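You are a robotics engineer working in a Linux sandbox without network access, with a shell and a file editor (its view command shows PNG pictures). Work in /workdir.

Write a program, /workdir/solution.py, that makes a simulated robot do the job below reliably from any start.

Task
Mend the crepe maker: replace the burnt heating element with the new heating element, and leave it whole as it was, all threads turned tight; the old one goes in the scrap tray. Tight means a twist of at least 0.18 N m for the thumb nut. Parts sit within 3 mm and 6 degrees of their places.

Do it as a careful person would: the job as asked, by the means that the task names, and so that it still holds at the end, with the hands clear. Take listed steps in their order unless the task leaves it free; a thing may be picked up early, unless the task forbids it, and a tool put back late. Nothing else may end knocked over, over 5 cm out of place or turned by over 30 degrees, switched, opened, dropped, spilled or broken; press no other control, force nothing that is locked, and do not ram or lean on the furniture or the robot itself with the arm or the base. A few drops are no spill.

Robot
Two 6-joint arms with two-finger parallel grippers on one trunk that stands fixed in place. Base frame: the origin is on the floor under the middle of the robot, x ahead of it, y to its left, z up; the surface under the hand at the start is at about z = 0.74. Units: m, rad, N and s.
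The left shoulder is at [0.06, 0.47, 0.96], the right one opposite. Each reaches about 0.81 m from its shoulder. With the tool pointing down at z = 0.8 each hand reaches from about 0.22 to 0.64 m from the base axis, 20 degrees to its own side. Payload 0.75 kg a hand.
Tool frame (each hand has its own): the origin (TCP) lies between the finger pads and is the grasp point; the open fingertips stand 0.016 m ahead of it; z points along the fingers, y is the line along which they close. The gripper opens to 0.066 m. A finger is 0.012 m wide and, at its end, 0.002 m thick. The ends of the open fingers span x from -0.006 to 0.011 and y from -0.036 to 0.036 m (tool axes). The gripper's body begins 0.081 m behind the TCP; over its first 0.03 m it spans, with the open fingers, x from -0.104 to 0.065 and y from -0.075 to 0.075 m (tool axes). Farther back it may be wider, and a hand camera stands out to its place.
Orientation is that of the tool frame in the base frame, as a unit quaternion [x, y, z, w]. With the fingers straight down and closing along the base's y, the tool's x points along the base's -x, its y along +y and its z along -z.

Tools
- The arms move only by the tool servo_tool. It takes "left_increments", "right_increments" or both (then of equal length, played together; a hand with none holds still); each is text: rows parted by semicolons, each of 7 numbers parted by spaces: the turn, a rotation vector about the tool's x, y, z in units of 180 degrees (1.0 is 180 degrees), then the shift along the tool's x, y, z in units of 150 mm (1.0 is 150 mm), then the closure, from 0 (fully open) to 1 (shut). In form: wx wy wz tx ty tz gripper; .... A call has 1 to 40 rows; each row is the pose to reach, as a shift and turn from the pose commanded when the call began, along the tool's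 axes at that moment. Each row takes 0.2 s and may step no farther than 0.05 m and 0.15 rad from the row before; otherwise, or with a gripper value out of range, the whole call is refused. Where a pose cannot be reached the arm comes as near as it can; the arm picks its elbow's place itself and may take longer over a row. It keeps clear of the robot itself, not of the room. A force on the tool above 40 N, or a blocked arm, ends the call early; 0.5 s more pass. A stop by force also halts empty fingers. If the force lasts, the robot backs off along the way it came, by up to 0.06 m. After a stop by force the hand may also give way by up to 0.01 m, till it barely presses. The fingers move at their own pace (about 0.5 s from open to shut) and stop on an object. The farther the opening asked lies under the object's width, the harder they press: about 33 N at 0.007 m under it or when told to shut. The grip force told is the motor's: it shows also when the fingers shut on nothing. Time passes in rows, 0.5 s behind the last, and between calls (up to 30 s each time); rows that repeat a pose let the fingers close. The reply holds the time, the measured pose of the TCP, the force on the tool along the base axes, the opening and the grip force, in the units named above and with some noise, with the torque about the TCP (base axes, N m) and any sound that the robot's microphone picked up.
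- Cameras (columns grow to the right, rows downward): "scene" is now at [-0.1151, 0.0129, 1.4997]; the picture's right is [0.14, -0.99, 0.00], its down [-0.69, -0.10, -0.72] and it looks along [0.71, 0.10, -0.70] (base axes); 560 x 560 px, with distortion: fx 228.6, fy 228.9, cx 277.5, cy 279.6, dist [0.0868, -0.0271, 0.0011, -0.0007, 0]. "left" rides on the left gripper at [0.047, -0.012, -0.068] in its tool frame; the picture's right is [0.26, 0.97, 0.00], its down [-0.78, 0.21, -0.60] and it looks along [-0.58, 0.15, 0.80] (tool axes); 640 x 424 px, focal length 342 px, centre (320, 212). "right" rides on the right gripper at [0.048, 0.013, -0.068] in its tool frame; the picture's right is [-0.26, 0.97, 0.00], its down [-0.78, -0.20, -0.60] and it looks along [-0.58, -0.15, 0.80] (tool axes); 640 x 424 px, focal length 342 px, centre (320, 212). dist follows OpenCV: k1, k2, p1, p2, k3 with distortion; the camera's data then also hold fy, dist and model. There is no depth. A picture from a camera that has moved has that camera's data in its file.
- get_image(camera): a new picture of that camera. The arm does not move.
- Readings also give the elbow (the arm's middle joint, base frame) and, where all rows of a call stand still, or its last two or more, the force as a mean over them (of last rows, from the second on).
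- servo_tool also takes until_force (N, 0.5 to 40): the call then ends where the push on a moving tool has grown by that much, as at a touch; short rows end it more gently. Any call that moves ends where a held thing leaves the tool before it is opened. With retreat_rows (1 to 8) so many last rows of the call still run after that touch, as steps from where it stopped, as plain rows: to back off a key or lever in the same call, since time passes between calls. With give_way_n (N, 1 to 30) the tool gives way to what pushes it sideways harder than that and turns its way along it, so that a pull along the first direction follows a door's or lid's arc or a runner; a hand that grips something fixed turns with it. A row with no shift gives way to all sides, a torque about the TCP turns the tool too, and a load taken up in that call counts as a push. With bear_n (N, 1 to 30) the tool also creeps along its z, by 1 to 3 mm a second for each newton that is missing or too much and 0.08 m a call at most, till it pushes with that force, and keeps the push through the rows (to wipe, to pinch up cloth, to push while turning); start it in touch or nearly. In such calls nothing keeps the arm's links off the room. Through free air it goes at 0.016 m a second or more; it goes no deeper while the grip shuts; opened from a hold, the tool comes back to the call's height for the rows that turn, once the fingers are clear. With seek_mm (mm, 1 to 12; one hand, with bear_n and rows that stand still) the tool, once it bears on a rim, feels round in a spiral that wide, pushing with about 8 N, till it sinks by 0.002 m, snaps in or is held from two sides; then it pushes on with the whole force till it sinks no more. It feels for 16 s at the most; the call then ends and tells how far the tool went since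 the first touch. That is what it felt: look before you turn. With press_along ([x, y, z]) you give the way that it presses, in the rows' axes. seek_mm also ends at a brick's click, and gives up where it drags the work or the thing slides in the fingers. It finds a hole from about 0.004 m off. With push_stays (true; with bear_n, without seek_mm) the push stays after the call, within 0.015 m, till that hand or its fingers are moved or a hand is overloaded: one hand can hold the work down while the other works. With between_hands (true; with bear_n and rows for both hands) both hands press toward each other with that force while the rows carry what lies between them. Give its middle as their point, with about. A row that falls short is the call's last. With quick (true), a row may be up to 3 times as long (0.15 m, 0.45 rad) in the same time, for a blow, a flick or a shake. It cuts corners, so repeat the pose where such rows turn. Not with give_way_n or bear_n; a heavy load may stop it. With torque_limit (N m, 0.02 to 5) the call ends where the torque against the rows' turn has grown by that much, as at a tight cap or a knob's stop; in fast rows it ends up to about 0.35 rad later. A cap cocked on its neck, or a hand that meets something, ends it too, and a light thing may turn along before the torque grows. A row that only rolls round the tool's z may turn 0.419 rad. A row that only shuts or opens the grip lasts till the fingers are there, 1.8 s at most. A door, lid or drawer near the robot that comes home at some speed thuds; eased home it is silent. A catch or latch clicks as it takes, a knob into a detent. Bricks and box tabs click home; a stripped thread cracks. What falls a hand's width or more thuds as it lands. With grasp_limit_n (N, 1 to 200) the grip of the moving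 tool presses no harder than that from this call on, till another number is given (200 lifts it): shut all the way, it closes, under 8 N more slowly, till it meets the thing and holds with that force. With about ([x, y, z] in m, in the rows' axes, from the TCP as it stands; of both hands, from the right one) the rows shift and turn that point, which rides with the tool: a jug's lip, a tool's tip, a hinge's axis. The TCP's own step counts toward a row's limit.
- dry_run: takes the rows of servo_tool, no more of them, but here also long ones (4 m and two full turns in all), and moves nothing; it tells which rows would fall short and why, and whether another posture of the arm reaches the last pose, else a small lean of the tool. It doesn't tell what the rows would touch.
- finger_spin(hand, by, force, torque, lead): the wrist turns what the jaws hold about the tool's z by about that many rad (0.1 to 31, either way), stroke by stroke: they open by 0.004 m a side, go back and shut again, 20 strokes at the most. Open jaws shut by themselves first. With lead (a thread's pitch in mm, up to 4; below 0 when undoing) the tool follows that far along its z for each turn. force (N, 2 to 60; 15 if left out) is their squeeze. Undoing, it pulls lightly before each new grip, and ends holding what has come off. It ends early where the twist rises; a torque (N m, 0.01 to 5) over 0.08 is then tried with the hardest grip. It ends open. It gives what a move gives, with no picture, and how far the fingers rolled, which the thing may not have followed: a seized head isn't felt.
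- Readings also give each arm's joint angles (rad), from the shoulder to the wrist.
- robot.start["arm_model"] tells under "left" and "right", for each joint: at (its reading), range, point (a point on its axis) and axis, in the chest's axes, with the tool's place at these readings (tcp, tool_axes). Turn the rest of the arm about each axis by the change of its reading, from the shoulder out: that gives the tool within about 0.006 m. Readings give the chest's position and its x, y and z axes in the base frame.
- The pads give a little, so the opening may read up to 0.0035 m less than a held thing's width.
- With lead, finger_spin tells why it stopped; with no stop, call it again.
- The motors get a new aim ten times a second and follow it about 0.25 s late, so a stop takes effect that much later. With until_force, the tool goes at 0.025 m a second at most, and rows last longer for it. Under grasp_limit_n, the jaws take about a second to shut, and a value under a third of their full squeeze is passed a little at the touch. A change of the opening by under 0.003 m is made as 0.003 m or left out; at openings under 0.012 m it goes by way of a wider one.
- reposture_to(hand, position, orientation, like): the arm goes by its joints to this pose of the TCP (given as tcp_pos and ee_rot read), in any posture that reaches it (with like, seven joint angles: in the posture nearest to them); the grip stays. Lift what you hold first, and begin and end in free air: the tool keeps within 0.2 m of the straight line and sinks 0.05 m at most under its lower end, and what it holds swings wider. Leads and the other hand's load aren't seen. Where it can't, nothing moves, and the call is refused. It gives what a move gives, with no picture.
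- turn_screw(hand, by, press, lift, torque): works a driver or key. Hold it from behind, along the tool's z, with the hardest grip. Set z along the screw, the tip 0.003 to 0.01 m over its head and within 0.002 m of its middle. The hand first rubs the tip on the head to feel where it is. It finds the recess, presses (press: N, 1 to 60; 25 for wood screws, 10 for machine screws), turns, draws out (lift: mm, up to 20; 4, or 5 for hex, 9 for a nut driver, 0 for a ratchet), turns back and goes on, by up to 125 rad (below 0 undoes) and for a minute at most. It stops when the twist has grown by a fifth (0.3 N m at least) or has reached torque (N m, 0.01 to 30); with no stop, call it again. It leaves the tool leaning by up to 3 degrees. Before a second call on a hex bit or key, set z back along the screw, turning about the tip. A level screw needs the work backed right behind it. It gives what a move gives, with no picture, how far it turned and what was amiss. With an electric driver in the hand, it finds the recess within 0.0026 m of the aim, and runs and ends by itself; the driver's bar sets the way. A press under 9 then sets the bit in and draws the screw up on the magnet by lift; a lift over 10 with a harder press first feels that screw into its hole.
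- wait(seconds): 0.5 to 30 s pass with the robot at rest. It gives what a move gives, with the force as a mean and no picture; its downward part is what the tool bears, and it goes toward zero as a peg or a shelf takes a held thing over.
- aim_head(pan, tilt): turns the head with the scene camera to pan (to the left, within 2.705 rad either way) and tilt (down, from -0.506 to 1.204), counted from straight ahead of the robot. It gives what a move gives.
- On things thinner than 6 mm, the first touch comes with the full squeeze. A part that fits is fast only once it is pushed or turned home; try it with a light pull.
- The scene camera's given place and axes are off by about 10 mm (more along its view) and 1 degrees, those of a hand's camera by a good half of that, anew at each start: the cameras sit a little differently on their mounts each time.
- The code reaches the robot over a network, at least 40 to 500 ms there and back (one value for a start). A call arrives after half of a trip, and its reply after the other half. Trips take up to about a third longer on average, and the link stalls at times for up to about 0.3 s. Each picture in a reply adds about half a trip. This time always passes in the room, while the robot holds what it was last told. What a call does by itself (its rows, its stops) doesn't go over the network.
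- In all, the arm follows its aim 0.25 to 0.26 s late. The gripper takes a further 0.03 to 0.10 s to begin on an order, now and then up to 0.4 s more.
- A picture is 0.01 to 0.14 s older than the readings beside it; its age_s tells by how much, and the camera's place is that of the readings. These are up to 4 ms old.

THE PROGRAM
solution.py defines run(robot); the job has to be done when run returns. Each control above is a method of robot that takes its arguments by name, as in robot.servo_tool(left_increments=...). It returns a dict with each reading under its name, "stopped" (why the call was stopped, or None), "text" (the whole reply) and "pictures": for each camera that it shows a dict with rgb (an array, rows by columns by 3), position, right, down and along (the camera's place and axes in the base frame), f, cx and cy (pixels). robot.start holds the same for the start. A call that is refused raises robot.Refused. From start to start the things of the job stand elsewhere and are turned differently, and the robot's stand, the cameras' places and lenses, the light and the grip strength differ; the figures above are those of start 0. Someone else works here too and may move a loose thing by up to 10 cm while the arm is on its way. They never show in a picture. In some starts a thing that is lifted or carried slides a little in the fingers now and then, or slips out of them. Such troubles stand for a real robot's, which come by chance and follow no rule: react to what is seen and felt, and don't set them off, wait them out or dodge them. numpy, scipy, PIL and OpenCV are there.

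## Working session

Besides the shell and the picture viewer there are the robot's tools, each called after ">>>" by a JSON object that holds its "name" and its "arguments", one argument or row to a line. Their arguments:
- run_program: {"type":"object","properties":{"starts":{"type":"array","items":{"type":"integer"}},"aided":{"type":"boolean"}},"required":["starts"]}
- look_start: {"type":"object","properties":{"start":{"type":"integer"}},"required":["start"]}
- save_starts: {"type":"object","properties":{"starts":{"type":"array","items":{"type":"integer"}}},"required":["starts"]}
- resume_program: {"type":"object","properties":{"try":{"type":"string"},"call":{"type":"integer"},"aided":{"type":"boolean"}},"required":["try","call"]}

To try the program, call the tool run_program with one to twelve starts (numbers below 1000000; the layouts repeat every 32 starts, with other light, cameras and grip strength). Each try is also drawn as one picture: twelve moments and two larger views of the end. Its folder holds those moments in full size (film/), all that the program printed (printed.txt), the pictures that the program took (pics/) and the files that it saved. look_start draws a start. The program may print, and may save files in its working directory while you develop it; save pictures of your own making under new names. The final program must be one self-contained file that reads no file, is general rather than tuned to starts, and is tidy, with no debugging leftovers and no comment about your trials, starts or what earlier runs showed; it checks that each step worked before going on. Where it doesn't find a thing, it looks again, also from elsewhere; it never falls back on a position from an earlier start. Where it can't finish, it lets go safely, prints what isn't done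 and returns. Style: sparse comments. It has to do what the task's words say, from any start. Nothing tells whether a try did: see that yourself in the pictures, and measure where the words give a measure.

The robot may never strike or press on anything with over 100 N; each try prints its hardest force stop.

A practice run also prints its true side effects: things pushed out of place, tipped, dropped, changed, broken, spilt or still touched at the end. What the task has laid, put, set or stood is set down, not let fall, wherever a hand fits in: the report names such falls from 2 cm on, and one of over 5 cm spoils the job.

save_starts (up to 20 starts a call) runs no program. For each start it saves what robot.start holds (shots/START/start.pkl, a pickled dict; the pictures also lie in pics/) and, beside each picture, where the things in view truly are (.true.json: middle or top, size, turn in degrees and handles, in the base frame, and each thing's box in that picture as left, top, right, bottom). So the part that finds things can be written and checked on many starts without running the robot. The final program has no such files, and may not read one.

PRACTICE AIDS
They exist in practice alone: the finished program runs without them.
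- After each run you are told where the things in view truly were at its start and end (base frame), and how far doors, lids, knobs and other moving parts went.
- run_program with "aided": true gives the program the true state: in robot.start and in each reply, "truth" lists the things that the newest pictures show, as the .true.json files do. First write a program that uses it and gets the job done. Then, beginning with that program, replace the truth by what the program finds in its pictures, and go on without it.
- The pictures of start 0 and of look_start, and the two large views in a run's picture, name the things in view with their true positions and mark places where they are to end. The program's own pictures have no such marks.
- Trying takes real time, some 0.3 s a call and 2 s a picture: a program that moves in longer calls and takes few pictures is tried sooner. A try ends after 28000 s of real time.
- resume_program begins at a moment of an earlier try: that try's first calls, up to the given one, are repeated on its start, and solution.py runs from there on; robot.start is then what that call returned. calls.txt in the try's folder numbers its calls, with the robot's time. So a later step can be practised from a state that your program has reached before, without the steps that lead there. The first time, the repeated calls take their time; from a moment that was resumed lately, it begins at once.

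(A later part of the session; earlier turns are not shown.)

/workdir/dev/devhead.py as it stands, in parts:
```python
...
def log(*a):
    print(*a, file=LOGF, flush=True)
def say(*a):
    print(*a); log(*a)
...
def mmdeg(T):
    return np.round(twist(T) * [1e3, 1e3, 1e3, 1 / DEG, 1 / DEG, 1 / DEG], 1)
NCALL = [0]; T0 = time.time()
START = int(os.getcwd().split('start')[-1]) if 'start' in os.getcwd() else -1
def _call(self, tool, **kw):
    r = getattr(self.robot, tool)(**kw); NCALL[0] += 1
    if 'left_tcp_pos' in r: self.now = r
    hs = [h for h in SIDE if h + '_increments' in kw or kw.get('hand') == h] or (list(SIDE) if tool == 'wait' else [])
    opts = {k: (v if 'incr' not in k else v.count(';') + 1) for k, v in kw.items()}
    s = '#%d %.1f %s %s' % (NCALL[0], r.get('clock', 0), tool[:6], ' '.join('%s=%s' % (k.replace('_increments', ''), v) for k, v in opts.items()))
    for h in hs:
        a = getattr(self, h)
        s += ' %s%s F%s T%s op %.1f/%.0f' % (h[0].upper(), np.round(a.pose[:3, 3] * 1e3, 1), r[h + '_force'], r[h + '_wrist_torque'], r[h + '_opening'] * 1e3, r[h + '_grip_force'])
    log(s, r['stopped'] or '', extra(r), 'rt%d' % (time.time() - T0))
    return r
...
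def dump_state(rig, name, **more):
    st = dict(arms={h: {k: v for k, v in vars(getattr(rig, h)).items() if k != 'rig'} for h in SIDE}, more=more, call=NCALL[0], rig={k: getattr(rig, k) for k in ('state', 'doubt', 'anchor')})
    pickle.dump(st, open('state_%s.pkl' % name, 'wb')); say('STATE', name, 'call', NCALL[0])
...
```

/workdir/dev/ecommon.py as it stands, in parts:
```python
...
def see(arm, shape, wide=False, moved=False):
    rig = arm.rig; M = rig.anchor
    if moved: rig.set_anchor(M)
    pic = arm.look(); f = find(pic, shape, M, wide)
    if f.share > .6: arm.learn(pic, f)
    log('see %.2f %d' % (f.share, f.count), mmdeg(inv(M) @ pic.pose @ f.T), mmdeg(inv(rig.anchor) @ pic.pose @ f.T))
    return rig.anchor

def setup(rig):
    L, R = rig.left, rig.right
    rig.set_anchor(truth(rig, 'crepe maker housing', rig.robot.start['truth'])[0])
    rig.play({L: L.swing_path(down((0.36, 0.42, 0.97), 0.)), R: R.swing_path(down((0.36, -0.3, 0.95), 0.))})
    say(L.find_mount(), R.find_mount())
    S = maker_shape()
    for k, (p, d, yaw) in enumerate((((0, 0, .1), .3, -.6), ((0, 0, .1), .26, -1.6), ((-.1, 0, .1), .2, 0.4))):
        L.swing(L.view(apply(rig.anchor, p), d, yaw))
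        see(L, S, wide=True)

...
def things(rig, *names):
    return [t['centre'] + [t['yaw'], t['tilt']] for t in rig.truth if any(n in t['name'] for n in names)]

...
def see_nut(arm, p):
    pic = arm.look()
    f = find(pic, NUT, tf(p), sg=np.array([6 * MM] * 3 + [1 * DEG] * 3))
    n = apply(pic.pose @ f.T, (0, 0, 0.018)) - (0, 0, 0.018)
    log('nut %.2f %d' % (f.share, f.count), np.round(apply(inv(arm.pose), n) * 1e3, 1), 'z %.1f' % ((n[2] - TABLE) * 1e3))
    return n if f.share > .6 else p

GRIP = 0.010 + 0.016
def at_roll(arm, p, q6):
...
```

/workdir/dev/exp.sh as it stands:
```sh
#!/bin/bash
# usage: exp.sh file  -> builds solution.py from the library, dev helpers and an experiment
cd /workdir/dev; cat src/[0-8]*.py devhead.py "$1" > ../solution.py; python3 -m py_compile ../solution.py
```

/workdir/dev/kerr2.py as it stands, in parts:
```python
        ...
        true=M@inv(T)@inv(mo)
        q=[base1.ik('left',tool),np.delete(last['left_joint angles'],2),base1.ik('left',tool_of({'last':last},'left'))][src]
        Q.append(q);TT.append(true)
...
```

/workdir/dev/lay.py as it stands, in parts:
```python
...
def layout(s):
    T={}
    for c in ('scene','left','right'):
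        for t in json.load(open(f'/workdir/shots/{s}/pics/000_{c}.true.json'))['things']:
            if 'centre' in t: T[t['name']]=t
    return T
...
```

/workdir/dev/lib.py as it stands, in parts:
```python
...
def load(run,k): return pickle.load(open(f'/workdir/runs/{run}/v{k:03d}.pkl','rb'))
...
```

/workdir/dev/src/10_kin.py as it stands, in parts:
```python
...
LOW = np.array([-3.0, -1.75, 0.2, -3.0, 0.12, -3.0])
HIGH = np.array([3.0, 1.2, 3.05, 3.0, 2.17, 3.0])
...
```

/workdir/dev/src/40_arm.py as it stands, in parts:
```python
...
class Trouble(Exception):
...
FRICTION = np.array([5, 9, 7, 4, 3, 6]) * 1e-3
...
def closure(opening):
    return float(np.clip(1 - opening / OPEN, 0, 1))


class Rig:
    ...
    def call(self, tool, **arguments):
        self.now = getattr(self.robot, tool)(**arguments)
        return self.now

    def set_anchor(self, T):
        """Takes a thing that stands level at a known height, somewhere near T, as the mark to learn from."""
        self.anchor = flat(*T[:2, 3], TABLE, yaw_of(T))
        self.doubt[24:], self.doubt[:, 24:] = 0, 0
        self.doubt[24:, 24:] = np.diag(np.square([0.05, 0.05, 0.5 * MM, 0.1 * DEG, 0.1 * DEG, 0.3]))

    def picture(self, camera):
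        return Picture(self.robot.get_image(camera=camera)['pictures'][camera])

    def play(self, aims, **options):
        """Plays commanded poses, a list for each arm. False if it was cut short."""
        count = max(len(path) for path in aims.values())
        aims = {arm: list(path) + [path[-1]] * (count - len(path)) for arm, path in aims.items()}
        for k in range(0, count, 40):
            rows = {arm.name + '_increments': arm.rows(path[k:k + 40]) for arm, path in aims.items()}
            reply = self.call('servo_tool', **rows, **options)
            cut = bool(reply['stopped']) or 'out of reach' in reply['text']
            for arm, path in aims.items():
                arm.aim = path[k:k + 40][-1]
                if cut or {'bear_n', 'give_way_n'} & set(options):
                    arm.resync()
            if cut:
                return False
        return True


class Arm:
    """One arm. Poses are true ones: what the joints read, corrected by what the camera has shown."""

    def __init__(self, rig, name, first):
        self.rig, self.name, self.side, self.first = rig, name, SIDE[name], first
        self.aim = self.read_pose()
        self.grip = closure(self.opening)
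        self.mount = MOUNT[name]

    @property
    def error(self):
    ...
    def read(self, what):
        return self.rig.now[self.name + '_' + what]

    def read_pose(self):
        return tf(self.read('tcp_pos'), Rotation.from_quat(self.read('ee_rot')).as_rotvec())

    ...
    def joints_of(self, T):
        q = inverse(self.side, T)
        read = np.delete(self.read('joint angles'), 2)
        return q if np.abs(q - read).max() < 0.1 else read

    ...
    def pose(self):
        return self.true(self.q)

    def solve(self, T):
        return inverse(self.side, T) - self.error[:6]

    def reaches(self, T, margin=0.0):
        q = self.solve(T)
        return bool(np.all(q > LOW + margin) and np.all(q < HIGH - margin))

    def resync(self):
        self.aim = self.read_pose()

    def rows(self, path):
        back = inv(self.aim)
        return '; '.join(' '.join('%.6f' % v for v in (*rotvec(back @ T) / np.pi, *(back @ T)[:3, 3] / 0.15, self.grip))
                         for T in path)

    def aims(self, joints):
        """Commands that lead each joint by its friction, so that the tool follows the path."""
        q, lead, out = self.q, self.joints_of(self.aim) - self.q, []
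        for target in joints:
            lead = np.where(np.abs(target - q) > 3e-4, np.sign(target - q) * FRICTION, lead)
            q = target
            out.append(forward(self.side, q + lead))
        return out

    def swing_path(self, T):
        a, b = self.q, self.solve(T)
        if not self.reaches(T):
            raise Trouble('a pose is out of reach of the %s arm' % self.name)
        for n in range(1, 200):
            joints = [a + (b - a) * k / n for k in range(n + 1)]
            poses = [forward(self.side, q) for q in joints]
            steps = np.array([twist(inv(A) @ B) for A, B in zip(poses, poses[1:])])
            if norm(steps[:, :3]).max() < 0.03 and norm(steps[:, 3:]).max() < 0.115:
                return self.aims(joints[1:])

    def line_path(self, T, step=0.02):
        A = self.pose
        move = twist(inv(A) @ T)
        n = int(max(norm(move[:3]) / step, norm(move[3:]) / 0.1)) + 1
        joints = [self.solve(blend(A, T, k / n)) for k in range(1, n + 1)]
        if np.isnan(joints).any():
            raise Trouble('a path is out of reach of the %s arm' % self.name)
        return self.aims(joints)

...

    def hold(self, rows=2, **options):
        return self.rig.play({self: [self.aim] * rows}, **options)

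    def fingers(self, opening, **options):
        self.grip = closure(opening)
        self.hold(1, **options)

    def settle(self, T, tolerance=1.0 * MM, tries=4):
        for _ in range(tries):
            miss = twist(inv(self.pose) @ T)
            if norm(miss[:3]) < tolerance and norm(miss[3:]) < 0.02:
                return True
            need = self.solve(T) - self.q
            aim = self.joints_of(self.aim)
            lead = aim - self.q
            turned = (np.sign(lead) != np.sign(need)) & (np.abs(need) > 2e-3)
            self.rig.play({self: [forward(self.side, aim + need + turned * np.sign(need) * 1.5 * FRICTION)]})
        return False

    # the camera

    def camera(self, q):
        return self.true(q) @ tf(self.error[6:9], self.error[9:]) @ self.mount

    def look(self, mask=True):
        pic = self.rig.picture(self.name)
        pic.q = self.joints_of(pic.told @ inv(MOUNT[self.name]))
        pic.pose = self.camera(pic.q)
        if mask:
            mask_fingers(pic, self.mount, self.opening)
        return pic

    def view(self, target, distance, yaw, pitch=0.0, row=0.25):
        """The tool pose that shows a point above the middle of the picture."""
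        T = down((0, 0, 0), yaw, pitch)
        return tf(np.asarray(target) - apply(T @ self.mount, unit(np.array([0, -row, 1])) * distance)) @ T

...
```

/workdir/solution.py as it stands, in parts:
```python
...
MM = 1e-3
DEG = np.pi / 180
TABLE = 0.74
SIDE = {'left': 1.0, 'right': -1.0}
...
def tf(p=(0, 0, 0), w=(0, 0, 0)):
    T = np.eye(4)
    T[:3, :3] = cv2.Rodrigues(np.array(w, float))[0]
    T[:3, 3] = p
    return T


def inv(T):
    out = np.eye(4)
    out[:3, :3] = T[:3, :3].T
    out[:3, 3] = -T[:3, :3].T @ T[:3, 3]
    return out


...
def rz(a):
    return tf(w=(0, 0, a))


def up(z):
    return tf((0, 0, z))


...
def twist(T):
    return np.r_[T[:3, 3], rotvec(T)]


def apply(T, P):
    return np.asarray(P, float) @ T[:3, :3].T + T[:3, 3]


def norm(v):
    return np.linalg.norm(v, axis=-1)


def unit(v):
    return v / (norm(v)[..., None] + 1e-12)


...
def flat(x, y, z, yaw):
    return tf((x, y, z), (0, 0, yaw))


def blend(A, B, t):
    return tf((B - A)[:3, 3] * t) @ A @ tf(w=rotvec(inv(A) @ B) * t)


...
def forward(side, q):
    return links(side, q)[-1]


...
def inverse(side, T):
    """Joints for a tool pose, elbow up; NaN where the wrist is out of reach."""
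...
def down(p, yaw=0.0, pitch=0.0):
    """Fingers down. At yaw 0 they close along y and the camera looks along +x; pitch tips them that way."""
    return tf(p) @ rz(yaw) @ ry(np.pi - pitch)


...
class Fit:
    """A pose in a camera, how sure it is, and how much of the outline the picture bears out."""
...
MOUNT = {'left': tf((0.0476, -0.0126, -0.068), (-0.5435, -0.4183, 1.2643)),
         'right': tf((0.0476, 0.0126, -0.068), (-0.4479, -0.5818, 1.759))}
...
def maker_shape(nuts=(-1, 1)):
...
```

>>> {"name": "run_program", "arguments": {
  "starts": [8,20],
  "aided": true
}}

```text
start 8: the program ran to its end; ended at 113 s after 63 calls; force stops 0; side effects: maker nut is still touched; picture: runs/010_start8/film.png
truly, at the start (base frame, m): crepe maker housing middle [0.454, 0.227, 0.801], turned -82.0 degrees; heating element middle [0.341, -0.048, 0.752], turned -84.0 degrees; crepe plate middle [0.454, 0.227, 0.834], turned -82.0 degrees; thumb nut middle [0.436, 0.355, 0.858], turned -82.0 degrees; thumb nut middle [0.473, 0.098, 0.858], turned -82.0 degrees; maker scrap top [0.6, -0.27, 0.744], turned -90.0 degrees; scrap tray middle [0.6, -0.27, 0.751], turned -90.0 degrees
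truly, at the end (base frame, m): crepe maker housing middle [0.449, 0.229, 0.801], turned -80.0 degrees; heating element middle [0.341, -0.048, 0.752], turned -84.0 degrees; crepe plate middle [0.449, 0.229, 0.834], turned -80.0 degrees; thumb nut middle [0.424, 0.358, 0.886], turned 1.0 degrees; thumb nut middle [0.472, 0.101, 0.858], turned -80.0 degrees; maker scrap top [0.6, -0.27, 0.744], turned -90.0 degrees; scrap tray middle [0.6, -0.27, 0.751], turned -90.0 degrees; leaflet middle [0.737, 0.114, 0.873], turned -87.0 degrees
True True
STATE a call 17
0 e [-0.2 -1.1  0.3] op 26.9 rise 0.2 Fz -19.6 [[0.436, 0.355, 0.858, -82.0, 0], [0.473, 0.098, 0.858, -82.0, 0]] rt136
1 e [ 0.6 -0.6  0.6] op 26.6 rise 0.3 Fz -15.9 [[0.435, 0.356, 0.859, -121.0, 0], [0.473, 0.098, 0.858, -82.0, 0]] rt208
2 e [ 0.5 -0.5  0.2] op 26.4 rise 0.4 Fz -15.2 [[0.434, 0.356, 0.86, -162.0, 0], [0.473, 0.099, 0.858, -81.0, 0]] rt272
3 e [ 1.2 -0.5  2.2] op 26.9 rise 0.0 Fz -14.7 [[0.432, 0.356, 0.861, 160.0, 0], [0.473, 0.099, 0.858, -81.0, 0]] rt344
4 e [ 1.1 -0.6  0.2] op 26.6 rise 0.5 Fz -17.1 [[0.431, 0.356, 0.862, 120.0, 0], [0.473, 0.1, 0.858, -81.0, 0]] rt423
5 e [-0.3  0.1  0.5] op 26.2 rise 0.3 Fz -14.1 [[0.427, 0.357, 0.862, 80.0, 0], [0.472, 0.101, 0.858, -80.0, 0]] rt497
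6 e [ 0.3 -0.3  1. ] op 26.9 rise 5.1 Fz -4.8 [[0.426, 0.357, 0.863, 41.0, 0], [0.472, 0.101, 0.858, -80.0, 0]] rt558
off True
STATE b call 62
[[0.449, 0.229, 0.801, -80.0, 0], [0.424, 0.358, 0.886, 1.0, 1], [0.472, 0.101, 0.858, -80.0, 0]]

start 20: the program ran to its end; ended at 172 s after 97 calls; force stops 0; side effects: none; picture: runs/010_start20/film.png
truly, at the start (base frame, m): crepe maker housing middle [0.423, 0.142, 0.801], turned -94.0 degrees; heating element middle [0.37, -0.317, 0.752], turned -73.0 degrees; crepe plate middle [0.423, 0.142, 0.834], turned -94.0 degrees; thumb nut middle [0.433, 0.272, 0.858], turned -94.0 degrees; thumb nut middle [0.414, 0.012, 0.858], turned -94.0 degrees; maker scrap top [0.6, -0.27, 0.744], turned -90.0 degrees; scrap tray middle [0.6, -0.27, 0.751], turned -90.0 degrees
truly, at the end (base frame, m): crepe maker housing middle [0.421, 0.144, 0.801], turned -93.0 degrees; heating element middle [0.37, -0.317, 0.752], turned -73.0 degrees; crepe plate middle [0.421, 0.144, 0.834], turned -93.0 degrees; thumb nut middle [0.427, 0.274, 0.864], turned 161.0 degrees; thumb nut middle [0.414, 0.014, 0.858], turned -93.0 degrees; maker scrap top [0.6, -0.27, 0.744], turned -90.0 degrees; scrap tray middle [0.6, -0.27, 0.751], turned -90.0 degrees; leaflet middle [0.73, 0.124, 0.873], turned -96.0 degrees
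True True
STATE a call 17
0 e [-2.1 -0.2 -0.1] op 26.5 rise 0.3 Fz -10.7 [[0.433, 0.272, 0.858, -94.0, 0], [0.414, 0.012, 0.858, -94.0, 0]] rt144
1 e [0.3 0.8 0.2] op 26.9 rise 0.1 Fz -14.7 [[0.431, 0.272, 0.859, -131.0, 0], [0.414, 0.013, 0.858, -94.0, 0]] rt216
2 e [1.1 0.4 0.9] op 26.2 rise 0.1 Fz -15.0 [[0.43, 0.273, 0.86, -171.0, 0], [0.414, 0.013, 0.858, -94.0, 0]] rt281
3 e [0.3 0.5 1.1] op 26.9 rise 0.5 Fz -14.4 [[0.43, 0.273, 0.861, 147.0, 0], [0.414, 0.013, 0.858, -94.0, 0]] rt342
4 e [-0.3  0.2 -0.1] op 26.9 rise 0.2 Fz -16.2 [[0.429, 0.273, 0.862, 109.0, 0], [0.414, 0.014, 0.858, -93.0, 0]] rt419
5 e [-0.2  1.4 -0.4] op 26.2 rise 0.4 Fz -15.2 [[0.428, 0.274, 0.862, 69.0, 0], [0.414, 0.014, 0.858, -93.0, 0]] rt486
6 e [0.5 1.2 0.3] op 26.5 rise 3.4 Fz -4.3 [[0.427, 0.274, 0.863, 29.0, 0], [0.414, 0.014, 0.858, -93.0, 0]] rt554
7 e [ 0.7  0.3 -1. ] op 26.9 rise 3.1 Fz -5.4 [[0.427, 0.274, 0.864, -6.0, 0], [0.414, 0.014, 0.858, -93.0, 0]] rt606
8 e [ 0.2 -0.3 -0.2] op 26.9 rise 2.1 Fz -5.3 [[0.427, 0.274, 0.864, -45.0, 0], [0.414, 0.014, 0.858, -93.0, 0]] rt675
9 e [1.4 0.4 0.4] op 26.2 rise 3.0 Fz -5.5 [[0.427, 0.274, 0.864, -86.0, 0], [0.414, 0.014, 0.858, -93.0, 0]] rt738
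10 e [ 0.5 -0.8  2.1] op 26.9 rise 3.4 Fz -5.5 [[0.427, 0.274, 0.864, -125.0, 0], [0.414, 0.014, 0.858, -93.0, 0]] rt795
11 e [ 2.  -0.2  0.7] op 0.0 rise 3.3 Fz -4.9 [[0.427, 0.274, 0.864, -163.0, 0], [0.414, 0.014, 0.858, -93.0, 0]] rt848
off False
STATE b call 96
[[0.421, 0.144, 0.801, -93.0, 0], [0.427, 0.274, 0.864, 161.0, 0], [0.414, 0.014, 0.858, -93.0, 0]]
```

```bash
cd /workdir; cut -c1-170 runs/010_start20/log.txt | sed -n '20,45p;118,150p'
```

```text
#17 pic 7 left
see 0.98 411 [-1.1 -0.8  0.3 -0.  -0.1 -0. ] [ 0.1 -0.   0.3 -0.1 -0.1  0. ]
STATE a call 17
#18 31.0 servo_ left=33 L[432.2 257.1 895.8] F[1.8, -1.0, 1.8] T[-0.02, 0.14, 0.08] op 40.1/0   rt84
#19 pic 8 left
nut 0.99 141 [ 0.3 -2.1 46.3] z 109.4
#20 32.7 servo_ left=2 L[432.1 258.  874.7] F[0.5, -1.3, 2.5] T[0.08, 0.04, 0.03] op 40.1/0   rt91
#21 pic 9 left
nut 0.97 154 [ 0.3 -1.7 25. ] z 109.7
#22 34.4 servo_ left=1 L[431.5 258.8 873.3] F[-2.7, 1.3, 1.5] T[-0.11, -0.05, -0.04] op 40.1/0   rt96
#23 35.3 servo_ left=1 L[432.2 260.9 873.6] F[-1.4, 1.1, -3.6] T[-0.01, -0.03, 0.06] op 40.1/0   rt98
#24 36.2 servo_ left=1 L[434.7 259.9 875.7] F[3.2, -1.6, -1.8] T[0.07, 0.03, -0.02] op 40.1/0   rt101
#25 40.2 servo_ left=16 L[433.2 256.3 876.8] F[1.8, -1.3, -0.6] T[0.13, 0.01, -0.04] op 26.5/32   rt134
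#26 41.1 servo_ left=1 L[431.3 256.9 877. ] F[-4.5, 2.3, -10.7] T[-0.02, -0.2, -0.08] op 26.5/33   rt144
0 e [-2.1 -0.2 -0.1] op 26.5 rise 0.3 Fz -10.7 [[0.433, 0.272, 0.858, -94.0, 0], [0.414, 0.012, 0.858, -94.0, 0]] rt144
#27 42.0 servo_ left=1 L[431.4 257.1 877.1] F[2.0, -0.3, 0.1] T[-0.01, 0.29, -0.05] op 26.5/33   rt153
#28 46.0 servo_ left=16 L[432.3 257.1 877.2] F[0.7, -0.1, -0.4] T[-0.03, 0.1, 0.09] op 40.5/0   rt168
#29 pic 10 left
nut 0.99 152 [-2.4 -2.9 27.1] z 110.0
#30 47.6 servo_ left=1 L[429.8 257.1 877.3] F[-2.6, -0.5, 1.0] T[0.02, -0.1, 0.05] op 40.5/0   rt173
#31 48.5 servo_ left=1 L[430.5 259.5 875.9] F[-2.1, 1.0, 2.3] T[-0.08, -0.06, -0.07] op 40.5/0   rt177
#32 52.5 servo_ left=16 L[430.2 259.  876.3] F[-0.8, 0.2, 1.4] T[-0.16, -0.05, -0.14] op 26.9/32   rt208
#33 53.5 servo_ left=1 L[429.5 259.  876.4] F[0.4, -0.2, -14.7] T[-0.05, -0.3, -0.03] op 26.9/33   rt216
1 e [0.3 0.8 0.2] op 26.9 rise 0.1 Fz -14.7 [[0.431, 0.272, 0.859, -131.0, 0], [0.414, 0.013, 0.858, -94.0, 0]] rt216
#34 54.4 servo_ left=1 L[429.6 259.1 876.4] F[0.4, -0.5, -0.6] T[0.02, 0.21, -0.09] op 26.9/33   rt224
#35 58.5 servo_ left=16 L[429.2 260.  876.4] F[-0.8, 0.2, -0.1] T[0.04, 0.01, 0.06] op 40.1/0   rt238
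#90 163.8 servo_ left=16 L[427.5 261.3 882.9] F[-0.9, 0.5, -0.8] T[0.02, -0.1, 0.06] op 39.8/0   rt816
#91 pic 20 left
nut 0.98 150 [-0.4 -0.5 27.9] z 115.0
#92 165.4 servo_ left=1 L[429.1 259.7 883. ] F[3.3, -1.9, 1.9] T[0.0, 0.08, 0.08] op 39.8/0   rt821
#93 166.4 servo_ left=1 L[425.8 261.4 878.7] F[6.6, -2.2, 0.2] T[0.05, 0.1, -0.06] op 39.8/0   rt823
#94 167.3 servo_ left=1 L[425.  262.1 880.3] F[-3.1, 1.3, -1.8] T[-0.09, -0.07, 0.0] op 39.8/0   rt825
#95 170.2 servo_ left=16 L[434.1 277.8 882.1] F[-3.7, 0.5, 0.4] T[-0.04, -0.09, -0.02] op 0.0/26 stopped in row 8 (left hand): the held thing left the tool; the commanded
#96 171.1 servo_ left=1 L[432.5 278.8 885.5] F[-1.1, 0.5, -4.9] T[-0.02, -0.06, 0.0] op 0.0/26   rt848
11 e [ 2.  -0.2  0.7] op 0.0 rise 3.3 Fz -4.9 [[0.427, 0.274, 0.864, -163.0, 0], [0.414, 0.014, 0.858, -93.0, 0]] rt848
off False
STATE b call 96
#97 pic 21 left
[[0.421, 0.144, 0.801, -93.0, 0], [0.427, 0.274, 0.864, 161.0, 0], [0.414, 0.014, 0.858, -93.0, 0]]
```

```bash
cd /workdir/dev; python3 - <<'EOF'
s=open('src/40_arm.py').read()
a=s.index("    def play(self"); b=s.index("class Arm:")
s=s[:a]+'''    def play(self, aims, free=False, **options):
        """Plays commanded poses, a list for each arm. False if it was cut short."""
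        count = max(len(path) for path in aims.values())
        aims = {arm: list(path) + [path[-1]] * (count - len(path)) for arm, path in aims.items()}
        for k in range(0, count, 40):
            before = {arm: arm.q for arm in aims}
            rows = {arm.name + '_increments': arm.rows(path[k:k + 40]) for arm, path in aims.items()}
            reply = self.call('servo_tool', **rows, **options)
            cut = bool(reply['stopped']) or 'out of reach' in reply['text']
            for arm, path in aims.items():
                arm.aim = path[k:k + 40][-1]
                if cut or {'bear_n', 'give_way_n'} & set(options):
                    arm.resync()
                elif free and k + 40 >= count:
                    arm.rebase(before[arm])
            if cut:
                return False
        return True


'''+s[b:]
s=s.replace('''    def rows(self, path):''','''    def rebase(self, before):
        """After a move through free air the command can only be a friction's breadth from the joints."""
        q = self.q
        lead = self.joints_of(self.aim) - q
        lead = np.where(np.abs(q - before) > 0.012, self.way * FRICTION, np.clip(lead, -1.4 * FRICTION, 1.4 * FRICTION))
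        self.aim = forward(self.side, q + lead)

    def rows(self, path):''')
a=s.index("    def aims(self"); b=s.index("    def swing_path")
s=s[:a]+'''    def aims(self, joints):
        """Commands that lead each joint by its friction, so that the tool follows the path."""
        q, lead, out = self.q, self.joints_of(self.aim) - self.q, []
        for target in joints:
            moves = np.abs(target - q) > 2.5e-3
            self.way = np.where(moves, np.sign(target - q), self.way)
            lead = np.where(moves, self.way * FRICTION, lead)
            q = np.where(moves, target, q)
            out.append(forward(self.side, q + lead))
        return out

'''+s[b:]
s=s.replace("        self.mount = MOUNT[name]\n","        self.mount = MOUNT[name]\n        self.way = np.zeros(6)\n")
a=s.index("    def line_path"); b=s.index("    def hold(self")
s=s[:a]+'''    def path(self, poses, step=0.02):
        A, joints = self.pose, []
        for B in poses:
            move = twist(inv(A) @ B)
            n = int(max(norm(move[:3]) / step, norm(move[3:]) / 0.1)) + 1
            joints += [self.solve(blend(A, B, k / n)) for k in range(1, n + 1)]
            A = B
        if np.isnan(joints).any():
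            raise Trouble('a path is out of reach of the %s arm' % self.name)
        return self.aims(joints)

    def swing(self, T):
        return self.rig.play({self: self.swing_path(T)}, free=True)

    def line(self, *poses, step=0.02, free=True, **options):
        return self.rig.play({self: self.path(poses, step)}, free=free, **options)

    def relax(self):
        self.rig.play({self: [self.read_pose()]})

'''+s[b:]
a=s.index("    def settle(self"); b=s.index("    # the camera")
s=s[:a]+'''    def settle(self, T, tolerance=1.5 * MM, tries=2):
        for _ in range(tries):
            if norm((T - self.pose)[:3, 3]) < tolerance:
                return
            self.line(T)

'''+s[b:]
open('src/40_arm.py','w').write(s)
s=open('devhead.py').read()
s+='''
_play = Rig.play
def play(self, aims, free=False, **o):
    q0 = {a: (a.q, a.joints_of(a.aim)) for a in aims}
    r = _play(self, aims, free, **o)
    with open('moves.pkl', 'ab') as f:
        for a, p in aims.items():
            pickle.dump(dict(call=NCALL[0], arm=a.name, free=free, q0=q0[a][0], aim0=q0[a][1], cmd=[inverse(a.side, T) for T in p], q=a.q, F=a.read('force'), T=a.read('wrist_torque'), ok=r, op=a.opening), f)
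    return r
Rig.play = play
'''
open('devhead.py','w').write(s)
s=open('ecommon.py').read()
s=s[:s.index("GRIP = 0.010")]
s=s.replace("0.95), 0.))})","0.95), 0.))}, free=True)")
s+='''PAD = np.array([0.0028, 0, 0.016])
def tips(p, yaw=0.0, pitch=0.0):
    return down(p, yaw, pitch) @ tf(-PAD)

ON_NUT = np.array([0.002, 0, 0.026])
def over_nut(arm, p, q6, lift=0.0):
    T = down(p + (0, 0, lift), 0.0)
    return T @ rz(-arm.side * (q6 - arm.solve(T @ tf(-ON_NUT))[5])) @ tf(-ON_NUT)

def rolled(A, angle, shift=(0, 0, 0)):
    n = int(abs(angle) / 0.415) + 1
    return [tf(np.array(shift) * k / n) @ A @ rz(angle * k / n) for k in range(1, n + 1)]

def centre(arm, p, q6):
    p = see_nut(arm, p)
    for k in range(3):
        e = apply(inv(arm.pose), p) - ON_NUT
        if abs(e[0]) < 0.0018 and abs(e[1]) < 0.003 and abs(e[2]) < 0.002: break
        arm.line(over_nut(arm, p, q6))
    log('e', np.round((apply(inv(arm.pose), p) - ON_NUT) * 1e3, 1))
    return p

def axis_aim(arm, p):
    A = arm.read_pose()
    return tf(np.r_[(p - arm.pose[:3, 3])[:2], 0]) @ A

def unscrew(arm, p):
    rig = arm.rig; s = arm.side
    arm.grip = closure(0.04)
    arm.swing(over_nut(arm, p, -2.85 * s, 0.022))
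    p = see_nut(arm, p)
    arm.line(over_nut(arm, p, -2.85 * s), step=0.012)
    for k in range(10):
        p = centre(arm, p, -2.85 * s)
        arm.fingers(0)
        A = axis_aim(arm, p)
        if not rig.play({arm: rolled(A, -5.7, (0, 0, 0.001))}) or arm.opening < 0.02: return False
        if k >= 6:
            P = arm.pose; arm.line(up(0.007) @ P, free=False)
            say(k, 'rise %.1f Fz %.1f' % ((arm.pose[2, 3] - P[2, 3]) * 1e3, arm.read('force')[2]), things(rig, 'nut', 'hous')[:2], 'rt%d' % (time.time() - T0))
            if arm.read('force')[2] > -9:
                arm.line(up(0.03) @ P); return True
            arm.relax()
        A = arm.aim; arm.grip = closure(0.04)
        rig.play({arm: [A] + rolled(A, 5.7)})
        p = p + (0, 0, 0.001)
    return False

def park_nut(arm, xy):
    p = see_nut(arm, apply(arm.pose, ON_NUT))
    held = apply(inv(arm.pose), p)
    G = down((*xy, TABLE), 0.0) @ tf(-held)
    arm.line(up(0.03) @ arm.pose)
    H = G.copy(); H[2, 3] = arm.pose[2, 3]
    arm.swing(H); arm.line(up(0.012) @ G, step=0.03); arm.line(up(-0.003) @ G, step=0.005, free=False)
    say('park dz %.1f' % ((arm.pose - G)[2, 3] * 1e3), arm.read('force'))
    arm.relax(); arm.fingers(0.042); arm.line(up(0.03) @ G); see_nut(arm, np.array([*xy, TABLE])); arm.line(H, step=0.03)

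def ear_grip(M, g, flip, pitch):
    return M @ tips((g * 0.13, 0, 0.104), flip, pitch)

def drag(arm, g, goal, S):
    rig = arm.rig; M = rig.anchor
    def plan(M):
        a = apply(M, (g * 0.13, 0, 0)); tail = apply(M, (-g * 0.2, 0, 0)); n = int(norm(goal - a) / 0.012) + 1; out = []
        for k in range(1, n + 1):
            p = a + (goal - a) * k / n; d = unit(p - tail); tail = p - 0.33 * d
            out.append(flat(*(p - 0.13 * d), np.arctan2(g * d[1], g * d[0])))
        return out
    way = plan(M)
    pitch = next(t for t in np.arange(0, 0.7, 0.05) if all(arm.reaches(ear_grip(T, g, 0, t), 0.05) for T in (M, way[-1], up(0.035) @ M, up(0.035) @ way[-1])))
    arm.grip = closure(0.056)
    arm.swing(up(0.035) @ ear_grip(M, g, 0, pitch)); M = see(arm, S)
    arm.line(ear_grip(M, g, 0, pitch), step=0.012); arm.settle(ear_grip(M, g, 0, pitch), 0.003)
    arm.fingers(0)
    way = plan(M)
    ok = arm.line(*[ear_grip(T, g, 0, pitch) for T in way], free=False)
    G = ear_grip(way[-1], g, 0, pitch)
    say('drag', g, 'pitch %.2f op %.1f' % (pitch, arm.opening * 1e3), ok, mmdeg(inv(G) @ arm.pose), arm.read('force'))
    arm.relax(); arm.fingers(0.056)
    P = arm.pose
    arm.line(up(0.035) @ ear_grip(tf(np.r_[(P - G)[:2, 3], 0]) @ way[-1], g, 0, pitch))
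    rig.set_anchor(tf(np.r_[(P - G)[:2, 3], 0]) @ way[-1]); M = see(arm, S, wide=True)
    say(' model miss', mmdeg(inv(way[-1]) @ M), things(rig, 'hous'), np.round(M[:2, 3], 3))

def shift_maker(rig, goal):
    S = maker_shape(); L = rig.left
    for k in range(5):
        miss = {g: norm(apply(goal, (g * 0.13, 0, 0)) - apply(rig.anchor, (g * 0.13, 0, 0))) for g in (-1, 1)}
        if max(miss.values()) < 0.02: return
        g = max(miss, key=miss.get)
        drag(L, g, apply(goal, (g * 0.13, 0, 0)), S)

BENCH = flat(0.41, 0.27, TABLE, -100 * DEG)
PARK = flat(0.365, -0.165, TABLE - 0.0725, -82 * DEG)
def handle_grip(arm, P):
    g = -arm.side
    return P @ tips((g * 0.167, 0, 0.102), 0 if g < 0 else np.pi, 0.2 if g < 0 else 0.62)

def carry(rig, grips, poses, A, step=0.015, **o):
    way = []
    for B in poses:
        m = twist(inv(A) @ B); n = int(max(norm(m[:3]) / step, norm(m[3:]) / 0.05)) + 1
        way += [blend(A, B, k / n) for k in range(1, n + 1)]; A = B
    return rig.play({arm: arm.aims([arm.solve(P @ G) for P in way]) for arm, G in grips.items()}, **o)

def plate_off(rig):
    L, R = rig.left, rig.right; S = maker_shape(())
    for arm in (R, L):
        arm.grip = 0.0
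        for back in (0.10, 0.04):
            arm.swing(handle_grip(arm, rig.anchor) @ up(-back)); see(arm, S, wide=back > 0.05)
        G = handle_grip(arm, rig.anchor)
        arm.line(G @ up(-0.02)); see(arm, S); G = handle_grip(arm, rig.anchor); arm.line(G, step=0.012); arm.settle(G, 0.002)
        say(arm.name, mmdeg(inv(G) @ arm.pose))
    dump_state(rig, 'p')
    L.grip = R.grip = 1.0
    rig.play({L: [L.aim], R: [R.aim]})
    M = rig.anchor
    grips = {a: inv(M) @ a.pose for a in (L, R)}
    carry(rig, grips, [up(0.02) @ M], M, 0.007); L.look(); R.look(); say(things(rig, 'plate', 'hous'), L.read('force'), R.read('force'), L.opening, R.opening)
    carry(rig, grips, [up(0.07) @ M], up(0.02) @ M); say('up', L.read('force'), R.read('force'), [mmdeg(inv(up(0.07) @ M @ G) @ a.pose) for a, G in grips.items()])
    L.look(); R.look(); say(things(rig, 'plate', 'hous'))
    carry(rig, grips, [up(0.1425) @ PARK, up(0.015) @ PARK], up(0.07) @ M, 0.022); say('down', L.read('force'), R.read('force'), [mmdeg(inv(up(0.015) @ PARK @ G) @ a.pose) for a, G in grips.items()])
    carry(rig, grips, [up(-0.002) @ PARK], up(0.015) @ PARK, 0.006); say(L.read('force'), R.read('force'))
    rig.play({a: [a.read_pose()] for a in grips})
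    L.grip = R.grip = 0.0
    rig.play({L: [L.aim], R: [R.aim]})
    rig.play({a: a.path([a.pose @ up(-0.04), up(0.09) @ a.pose @ up(-0.04)]) for a in grips}, free=True)
    L.look(); R.look(); say(things(rig, 'plate', 'hous'))
'''
open('ecommon.py','w').write(s)
EOF
cat ecommon.py > e.py; cat >> e.py <<'EOF'
def rethread(rig):
    L = rig.left; S = maker_shape((1,))
    p0 = apply(rig.anchor, (-0.13, 0, 0.109))
    say('off', unscrew(L, p0))
    dump_state(rig, 'b')
    held = apply(inv(L.pose), see_nut(L, apply(L.pose, ON_NUT)))
    rig.set_anchor(rig.anchor); see(L, S)
    for off in ((0, 0), (1.5, 0), (0, 3), (-4.5, 0), (0, 0)):
        stud = apply(rig.anchor, (-0.13, 0, 0.115)) + (off[0] * MM, off[1] * MM, 0)
        T = over_nut(L, stud, 2.85); T = tf(stud - apply(T, held)) @ T
        L.line(up(0.014) @ T); L.line(up(-0.003) @ T, step=0.004, free=False)
        n = see_nut(L, apply(L.pose, held)); held = apply(inv(L.pose), n)
        say(off, np.round(apply(inv(rig.anchor), n) * 1e3, 1), L.read('force'), things(rig, 'nut')[:1])
        if off != (0, 0) or not hasattr(rig, 'again'):
            rig.again = 1; L.line(up(0.018) @ T); see(L, S)
    dump_state(rig, 'c')
    p = n
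    for k in range(9):
        A = up(-0.002) @ axis_aim(L, p)
        ok = rig.play({L: rolled(A, 5.7, (0, 0, -0.001))}, torque_limit=0.25)
        say(k, ok, 'q6 %.2f' % L.q[5], L.read('wrist_torque'), L.read('force'), things(rig, 'nut')[:1])
        if not ok: break
        L.relax(); A = L.aim; L.grip = closure(0.04); rig.play({L: [A] + rolled(A, -5.7)})
        p = centre(L, p - (0, 0, 0.001), 2.85); L.fingers(0)
    dump_state(rig, 'd')
    for k in range(5):
        L.look(); say('q6 %.3f' % L.q[5], L.read('wrist_torque'), things(rig, 'nut', 'hous')[:2])
        rig.play({L: [L.aim @ rz(0.02)] * 2})
    L.relax(); L.fingers(0.045); L.line(up(0.03) @ L.pose); L.look(); say(things(rig, 'nut', 'hous'))

def run(robot):
    rig = Rig(robot); L, R = rig.left, rig.right
    setup(rig)
    home = rig.anchor
    if START in (8, 0): return rethread(rig)
    shift_maker(rig, BENCH)
    dump_state(rig, 'a', home=home)
    if START in (7, 24, 17): return shift_maker(rig, home)
    for g, xy in ((-1, (0.34, 0.55)), (1, (0.34, 0.61))):
        L.line(up(0.02) @ L.pose)
        ok = unscrew(L, apply(rig.anchor, (g * 0.13, 0, 0.109))); say('off', ok)
        if not ok: return
        park_nut(L, xy)
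    rig.set_anchor(rig.anchor)
    L.swing(L.view(apply(rig.anchor, (0, 0, .1)), .28, -.6)); see(L, maker_shape(()), wide=True)
    dump_state(rig, 'b', home=home)
    plate_off(rig)
    dump_state(rig, 'c', home=home)
    R.swing(down((0.36, -0.3, 1.0)))
    M = rig.anchor
    for p, d, yaw, pitch in (((0, 0, .08), .3, -.6, 0), ((0, 0, .08), .24, -1.7, -0.3), ((0, 0, .08), .24, 0.0, -0.3), ((0, 0, .08), .22, 1.3, 0), ((0, 0, .08), .22, 2.4, 0.), ((0, 0, .08), .22, -2.8, 0.),
                             ((0, -.08, .08), .16, -1.7, 0), ((0, -.08, .08), .16, -0.1, 0), ((0, -.08, .08), .16, 1.4, 0), ((0, 0, .09), .15, -0.1, 0)):
        try:
            L.swing(L.view(apply(M, p), d, yaw, pitch)); L.look()
        except Trouble: pass
    say(rig.truth)
    dump_state(rig, 'd', home=home)
EOF
./exp.sh e.py; cat > sim.py <<'EOF'
"""Kinematic stand-in: runs solution.py against an ideal robot to catch programming errors."""
import sys,os,pickle,json,numpy as np,types
from scipy.spatial.transform import Rotation as Rot
start=int(sys.argv[1]); os.makedirs(f'/tmp/sim_start{start}',exist_ok=True); os.chdir(f'/tmp/sim_start{start}')
for f in os.listdir('.'): os.remove(f)
S=types.ModuleType('s'); exec(compile(open('/workdir/solution.py').read(),'solution.py','exec'),S.__dict__)
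sys.path.insert(0,'/workdir/dev'); from lay import layout
class Refused(Exception): pass
class Robot:
    Refused=Refused
    def __init__(s):
        s.start=pickle.load(open(f'/workdir/shots/{start}/start.pkl','rb')); s.start['truth']=list(layout(start).values())
        s.T={h:S.tf(s.start[h+'_tcp_pos'],Rot.from_quat(s.start[h+'_ee_rot']).as_rotvec()) for h in S.SIDE}; s.op={h:.066 for h in S.SIDE}; s.t=0
    def reply(s,**k):
        r=dict(s.start); r.update(text='',stopped=None,clock=s.t,**k)
        for h in S.SIDE:
            r[h+'_tcp_pos']=list(s.T[h][:3,3]); r[h+'_ee_rot']=list(Rot.from_matrix(s.T[h][:3,:3]).as_quat()); r[h+'_opening']=s.op[h]
            r[h+'_joint angles']=list(np.insert(S.inverse(S.SIDE[h],s.T[h]),2,0))
        return r
    def servo_tool(s,**k):
        n=0
        for h in S.SIDE:
            if h+'_increments' not in k: continue
            rows=[np.array(r.split(),float) for r in k[h+'_increments'].split(';')]; A=s.T[h]; B=A; n=len(rows); q0=S.inverse(S.SIDE[h],A)
            assert n<=40
            for r in rows:
                C=A@S.tf(r[3:6]*.15,r[:3]*np.pi); d=S.twist(S.inv(B)@C); B=C; q=S.inverse(S.SIDE[h],C)
                assert S.norm(d[:3])<=.05 and (S.norm(d[3:])<=.15 or (S.norm(d[3:5])<.003 and abs(d[5])<.419)),(h,d)
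                assert np.all(q>S.LOW-.1) and np.all(q<S.HIGH+.1) and np.abs(q-q0).max()<.6,(h,q,q0); q0=q
            s.T[h]=B; s.op[h]=max(.0265,.066*(1-r[6]))
        s.t+=.2*n+.7
        return s.reply()
    def get_image(s,camera):
        p=dict(s.start['pictures'][camera])
        if camera in S.SIDE:
            C=s.T[camera]@S.MOUNT[camera]; p.update(position=C[:3,3],right=C[:3,0],down=C[:3,1],along=C[:3,2])
        return s.reply(pictures={camera:p})
    def wait(s,seconds): s.t+=seconds; return s.reply()
    def aim_head(s,**k): return s.reply()
S.find=lambda pic,shape,T,*a,**k:S.Fit(S.inv(pic.pose)@T,np.eye(6)*1e6,1.,100.)
S.Arm.find_mount=lambda s:True
S.say=S.log
r=Robot(); S.run(r); print(start,'ok',round(r.t),'s',S.NCALL)
EOF
for s in 8 7 24 17 14 13 15; do python3 sim.py $s 2>&1 | tail -4; done
```

```text
  File "/workdir/dev/sim.py", line 28, in servo_tool
    assert S.norm(d[:3])<=.05 and (S.norm(d[3:])<=.15 or (S.norm(d[3:5])<.003 and abs(d[5])<.419)),(h,d)
           ^^^^^^^^^^^^^^^^^^^^^^^^^^^^^^^^^^^^^^^^^^^^^^^^^^^^^^^^^^^^^^^^^^^^^^^^^^^^^^^^^^^^^^^
AssertionError: ('left', array([ 0.004 ,  0.0025, -0.0054, -0.0079,  0.0105, -0.3971]))
                                ~~~~~~~~~^^^^^^^^^^^^^
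  File "solution.py", line 592, in path
    raise Trouble('a path is out of reach of the %s arm' % self.name)
s.Trouble: a path is out of reach of the left arm
24 ok 65 s [51]
                                ~~~~~~~~~^^^^^^^^^^^^^
  File "solution.py", line 592, in path
    raise Trouble('a path is out of reach of the %s arm' % self.name)
s.Trouble: a path is out of reach of the left arm
  File "/workdir/dev/sim.py", line 28, in servo_tool
    assert S.norm(d[:3])<=.05 and (S.norm(d[3:])<=.15 or (S.norm(d[3:5])<.003 and abs(d[5])<.419)),(h,d)
           ^^^^^^^^^^^^^^^^^^^^^^^^^^^^^^^^^^^^^^^^^^^^^^^^^^^^^^^^^^^^^^^^^^^^^^^^^^^^^^^^^^^^^^^
AssertionError: ('left', array([ 0.0013,  0.0015,  0.0016,  0.0049, -0.003 , -0.4065]))
  File "/workdir/dev/sim.py", line 28, in servo_tool
    assert S.norm(d[:3])<=.05 and (S.norm(d[3:])<=.15 or (S.norm(d[3:5])<.003 and abs(d[5])<.419)),(h,d)
           ^^^^^^^^^^^^^^^^^^^^^^^^^^^^^^^^^^^^^^^^^^^^^^^^^^^^^^^^^^^^^^^^^^^^^^^^^^^^^^^^^^^^^^^
AssertionError: ('left', array([ 0.0014,  0.001 ,  0.0016,  0.005 , -0.0029, -0.4065]))
  File "/workdir/dev/sim.py", line 28, in servo_tool
    assert S.norm(d[:3])<=.05 and (S.norm(d[3:])<=.15 or (S.norm(d[3:5])<.003 and abs(d[5])<.419)),(h,d)
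           ^^^^^^^^^^^^^^^^^^^^^^^^^^^^^^^^^^^^^^^^^^^^^^^^^^^^^^^^^^^^^^^^^^^^^^^^^^^^^^^^^^^^^^^
AssertionError: ('left', array([ 0.0031,  0.0056, -0.0053, -0.0044,  0.0125, -0.4069]))
```

```bash
cd /workdir/dev; sed -i 's/rig.play({arm: rolled(A, -5.7/rig.play({arm: [A] + rolled(A, -5.7/; s/ok = rig.play({L: rolled(A, 5.7/ok = rig.play({L: [A] + rolled(A, 5.7/' ecommon.py e.py; ./exp.sh e.py; for s in 8 7 17 14 13 15; do python3 sim.py $s 2>&1 | grep -v '^ *[~^]*$' | tail -8 | cut -c1-200; done; grep -v '^#' /tmp/sim_start7/log.txt | tail
```

```text
8 ok 199 s [142]
    drag(L, g, apply(goal, (g * 0.13, 0, 0)), S)
  File "solution.py", line 854, in drag
    arm.line(up(0.035) @ ear_grip(tf(np.r_[(P - G)[:2, 3], 0]) @ way[-1], g, 0, pitch))
  File "solution.py", line 599, in line
    return self.rig.play({self: self.path(poses, step)}, free=free, **options)
  File "solution.py", line 592, in path
    raise Trouble('a path is out of reach of the %s arm' % self.name)
s.Trouble: a path is out of reach of the left arm
    drag(L, g, apply(goal, (g * 0.13, 0, 0)), S)
  File "solution.py", line 854, in drag
    arm.line(up(0.035) @ ear_grip(tf(np.r_[(P - G)[:2, 3], 0]) @ way[-1], g, 0, pitch))
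  File "solution.py", line 599, in line
    return self.rig.play({self: self.path(poses, step)}, free=free, **options)
  File "solution.py", line 592, in path
    raise Trouble('a path is out of reach of the %s arm' % self.name)
s.Trouble: a path is out of reach of the left arm
14 ok 289 s [194]
13 ok 316 s [216]
15 ok 314 s [215]
drag 1 pitch 0.45 op 26.5 True [-0.1 -0.9  0.   0.   0.  -0.2] [0.3, 0.0, 0.8]
see 1.00 100 [ 0. -0.  0. -0.  0. -0.] [ 0. -0.  0. -0.  0. -0.]
 model miss [-1.3  0.7  0.   0.   0.   0. ] [[0.566, 0.249, 0.801, -53.0, 0]] [0.4   0.273]
see 1.00 100 [ 0.  0. -0.  0.  0.  0.] [ 0.  0. -0.  0.  0.  0.]
drag -1 pitch 0.00 op 26.5 True [ 4.6  4.5 -3.6 -0.5  0.3  0.4] [0.3, 0.0, 0.8]
see 1.00 100 [-0. -0.  0. -0.  0. -0.] [-0.  0.  0. -0.  0. -0.]
 model miss [-6.6  7.8  0.   0.   0.   0. ] [[0.566, 0.249, 0.801, -53.0, 0]] [0.421 0.275]
STATE a call 29
see 1.00 100 [-0. -0.  0.  0.  0.  0.] [ 0. -0.  0.  0.  0.  0.]
drag 1 pitch 0.45 op 26.5 True [-3.1  2.1 -3.2 -0.4 -0.1 -0.2] [0.3, 0.0, 0.8]
```

```bash
cd /workdir/dev; python3 - <<'EOF'
s=open('src/40_arm.py').read()
s=s.replace('''    def reaches(self, T, margin=0.0):
        q = self.solve(T)
        return bool(np.all(q > LOW + margin) and np.all(q < HIGH - margin))''','''    def reaches(self, *poses, spare=0.0):
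        q, margin = np.array([self.solve(T) for T in poses]), spare * np.array([0.1, 0.1, 0.45, 0.1, 0.1, 0.1])
        return bool(np.all(q > LOW + margin) and np.all(q < HIGH - margin))''')
open('src/40_arm.py','w').write(s)
for f in ('ecommon.py','e.py'):
    s=open(f).read()
    s=s.replace("arm.reaches(ear_grip(T, g, 0, t), 0.05)","arm.reaches(ear_grip(T, g, 0, t), spare=1)")
    open(f,'w').write(s)
EOF
./exp.sh e.py; for s in 0 7 17 24 14 13 15; do python3 sim.py $s 2>&1 | grep -v '^ *[~^]*$' | tail -8 | cut -c1-200; done; grep -v '^#' /tmp/sim_start7/log.txt | grep drag
```

```text
0 ok 200 s [142]
7 ok 39 s [27]
17 ok 86 s [73]
24 ok 65 s [51]
14 ok 289 s [194]
13 ok 316 s [216]
15 ok 293 s [193]
drag 1 pitch 0.50 op 26.5 True [-4.5  0.4 -6.7 -0.7 -0.4  0.4] [0.3, 0.0, 0.8]
drag 1 pitch 0.50 op 26.5 True [-1.8  6.7 -4.1 -0.5 -0.2 -0.6] [0.3, 0.0, 0.8]
```

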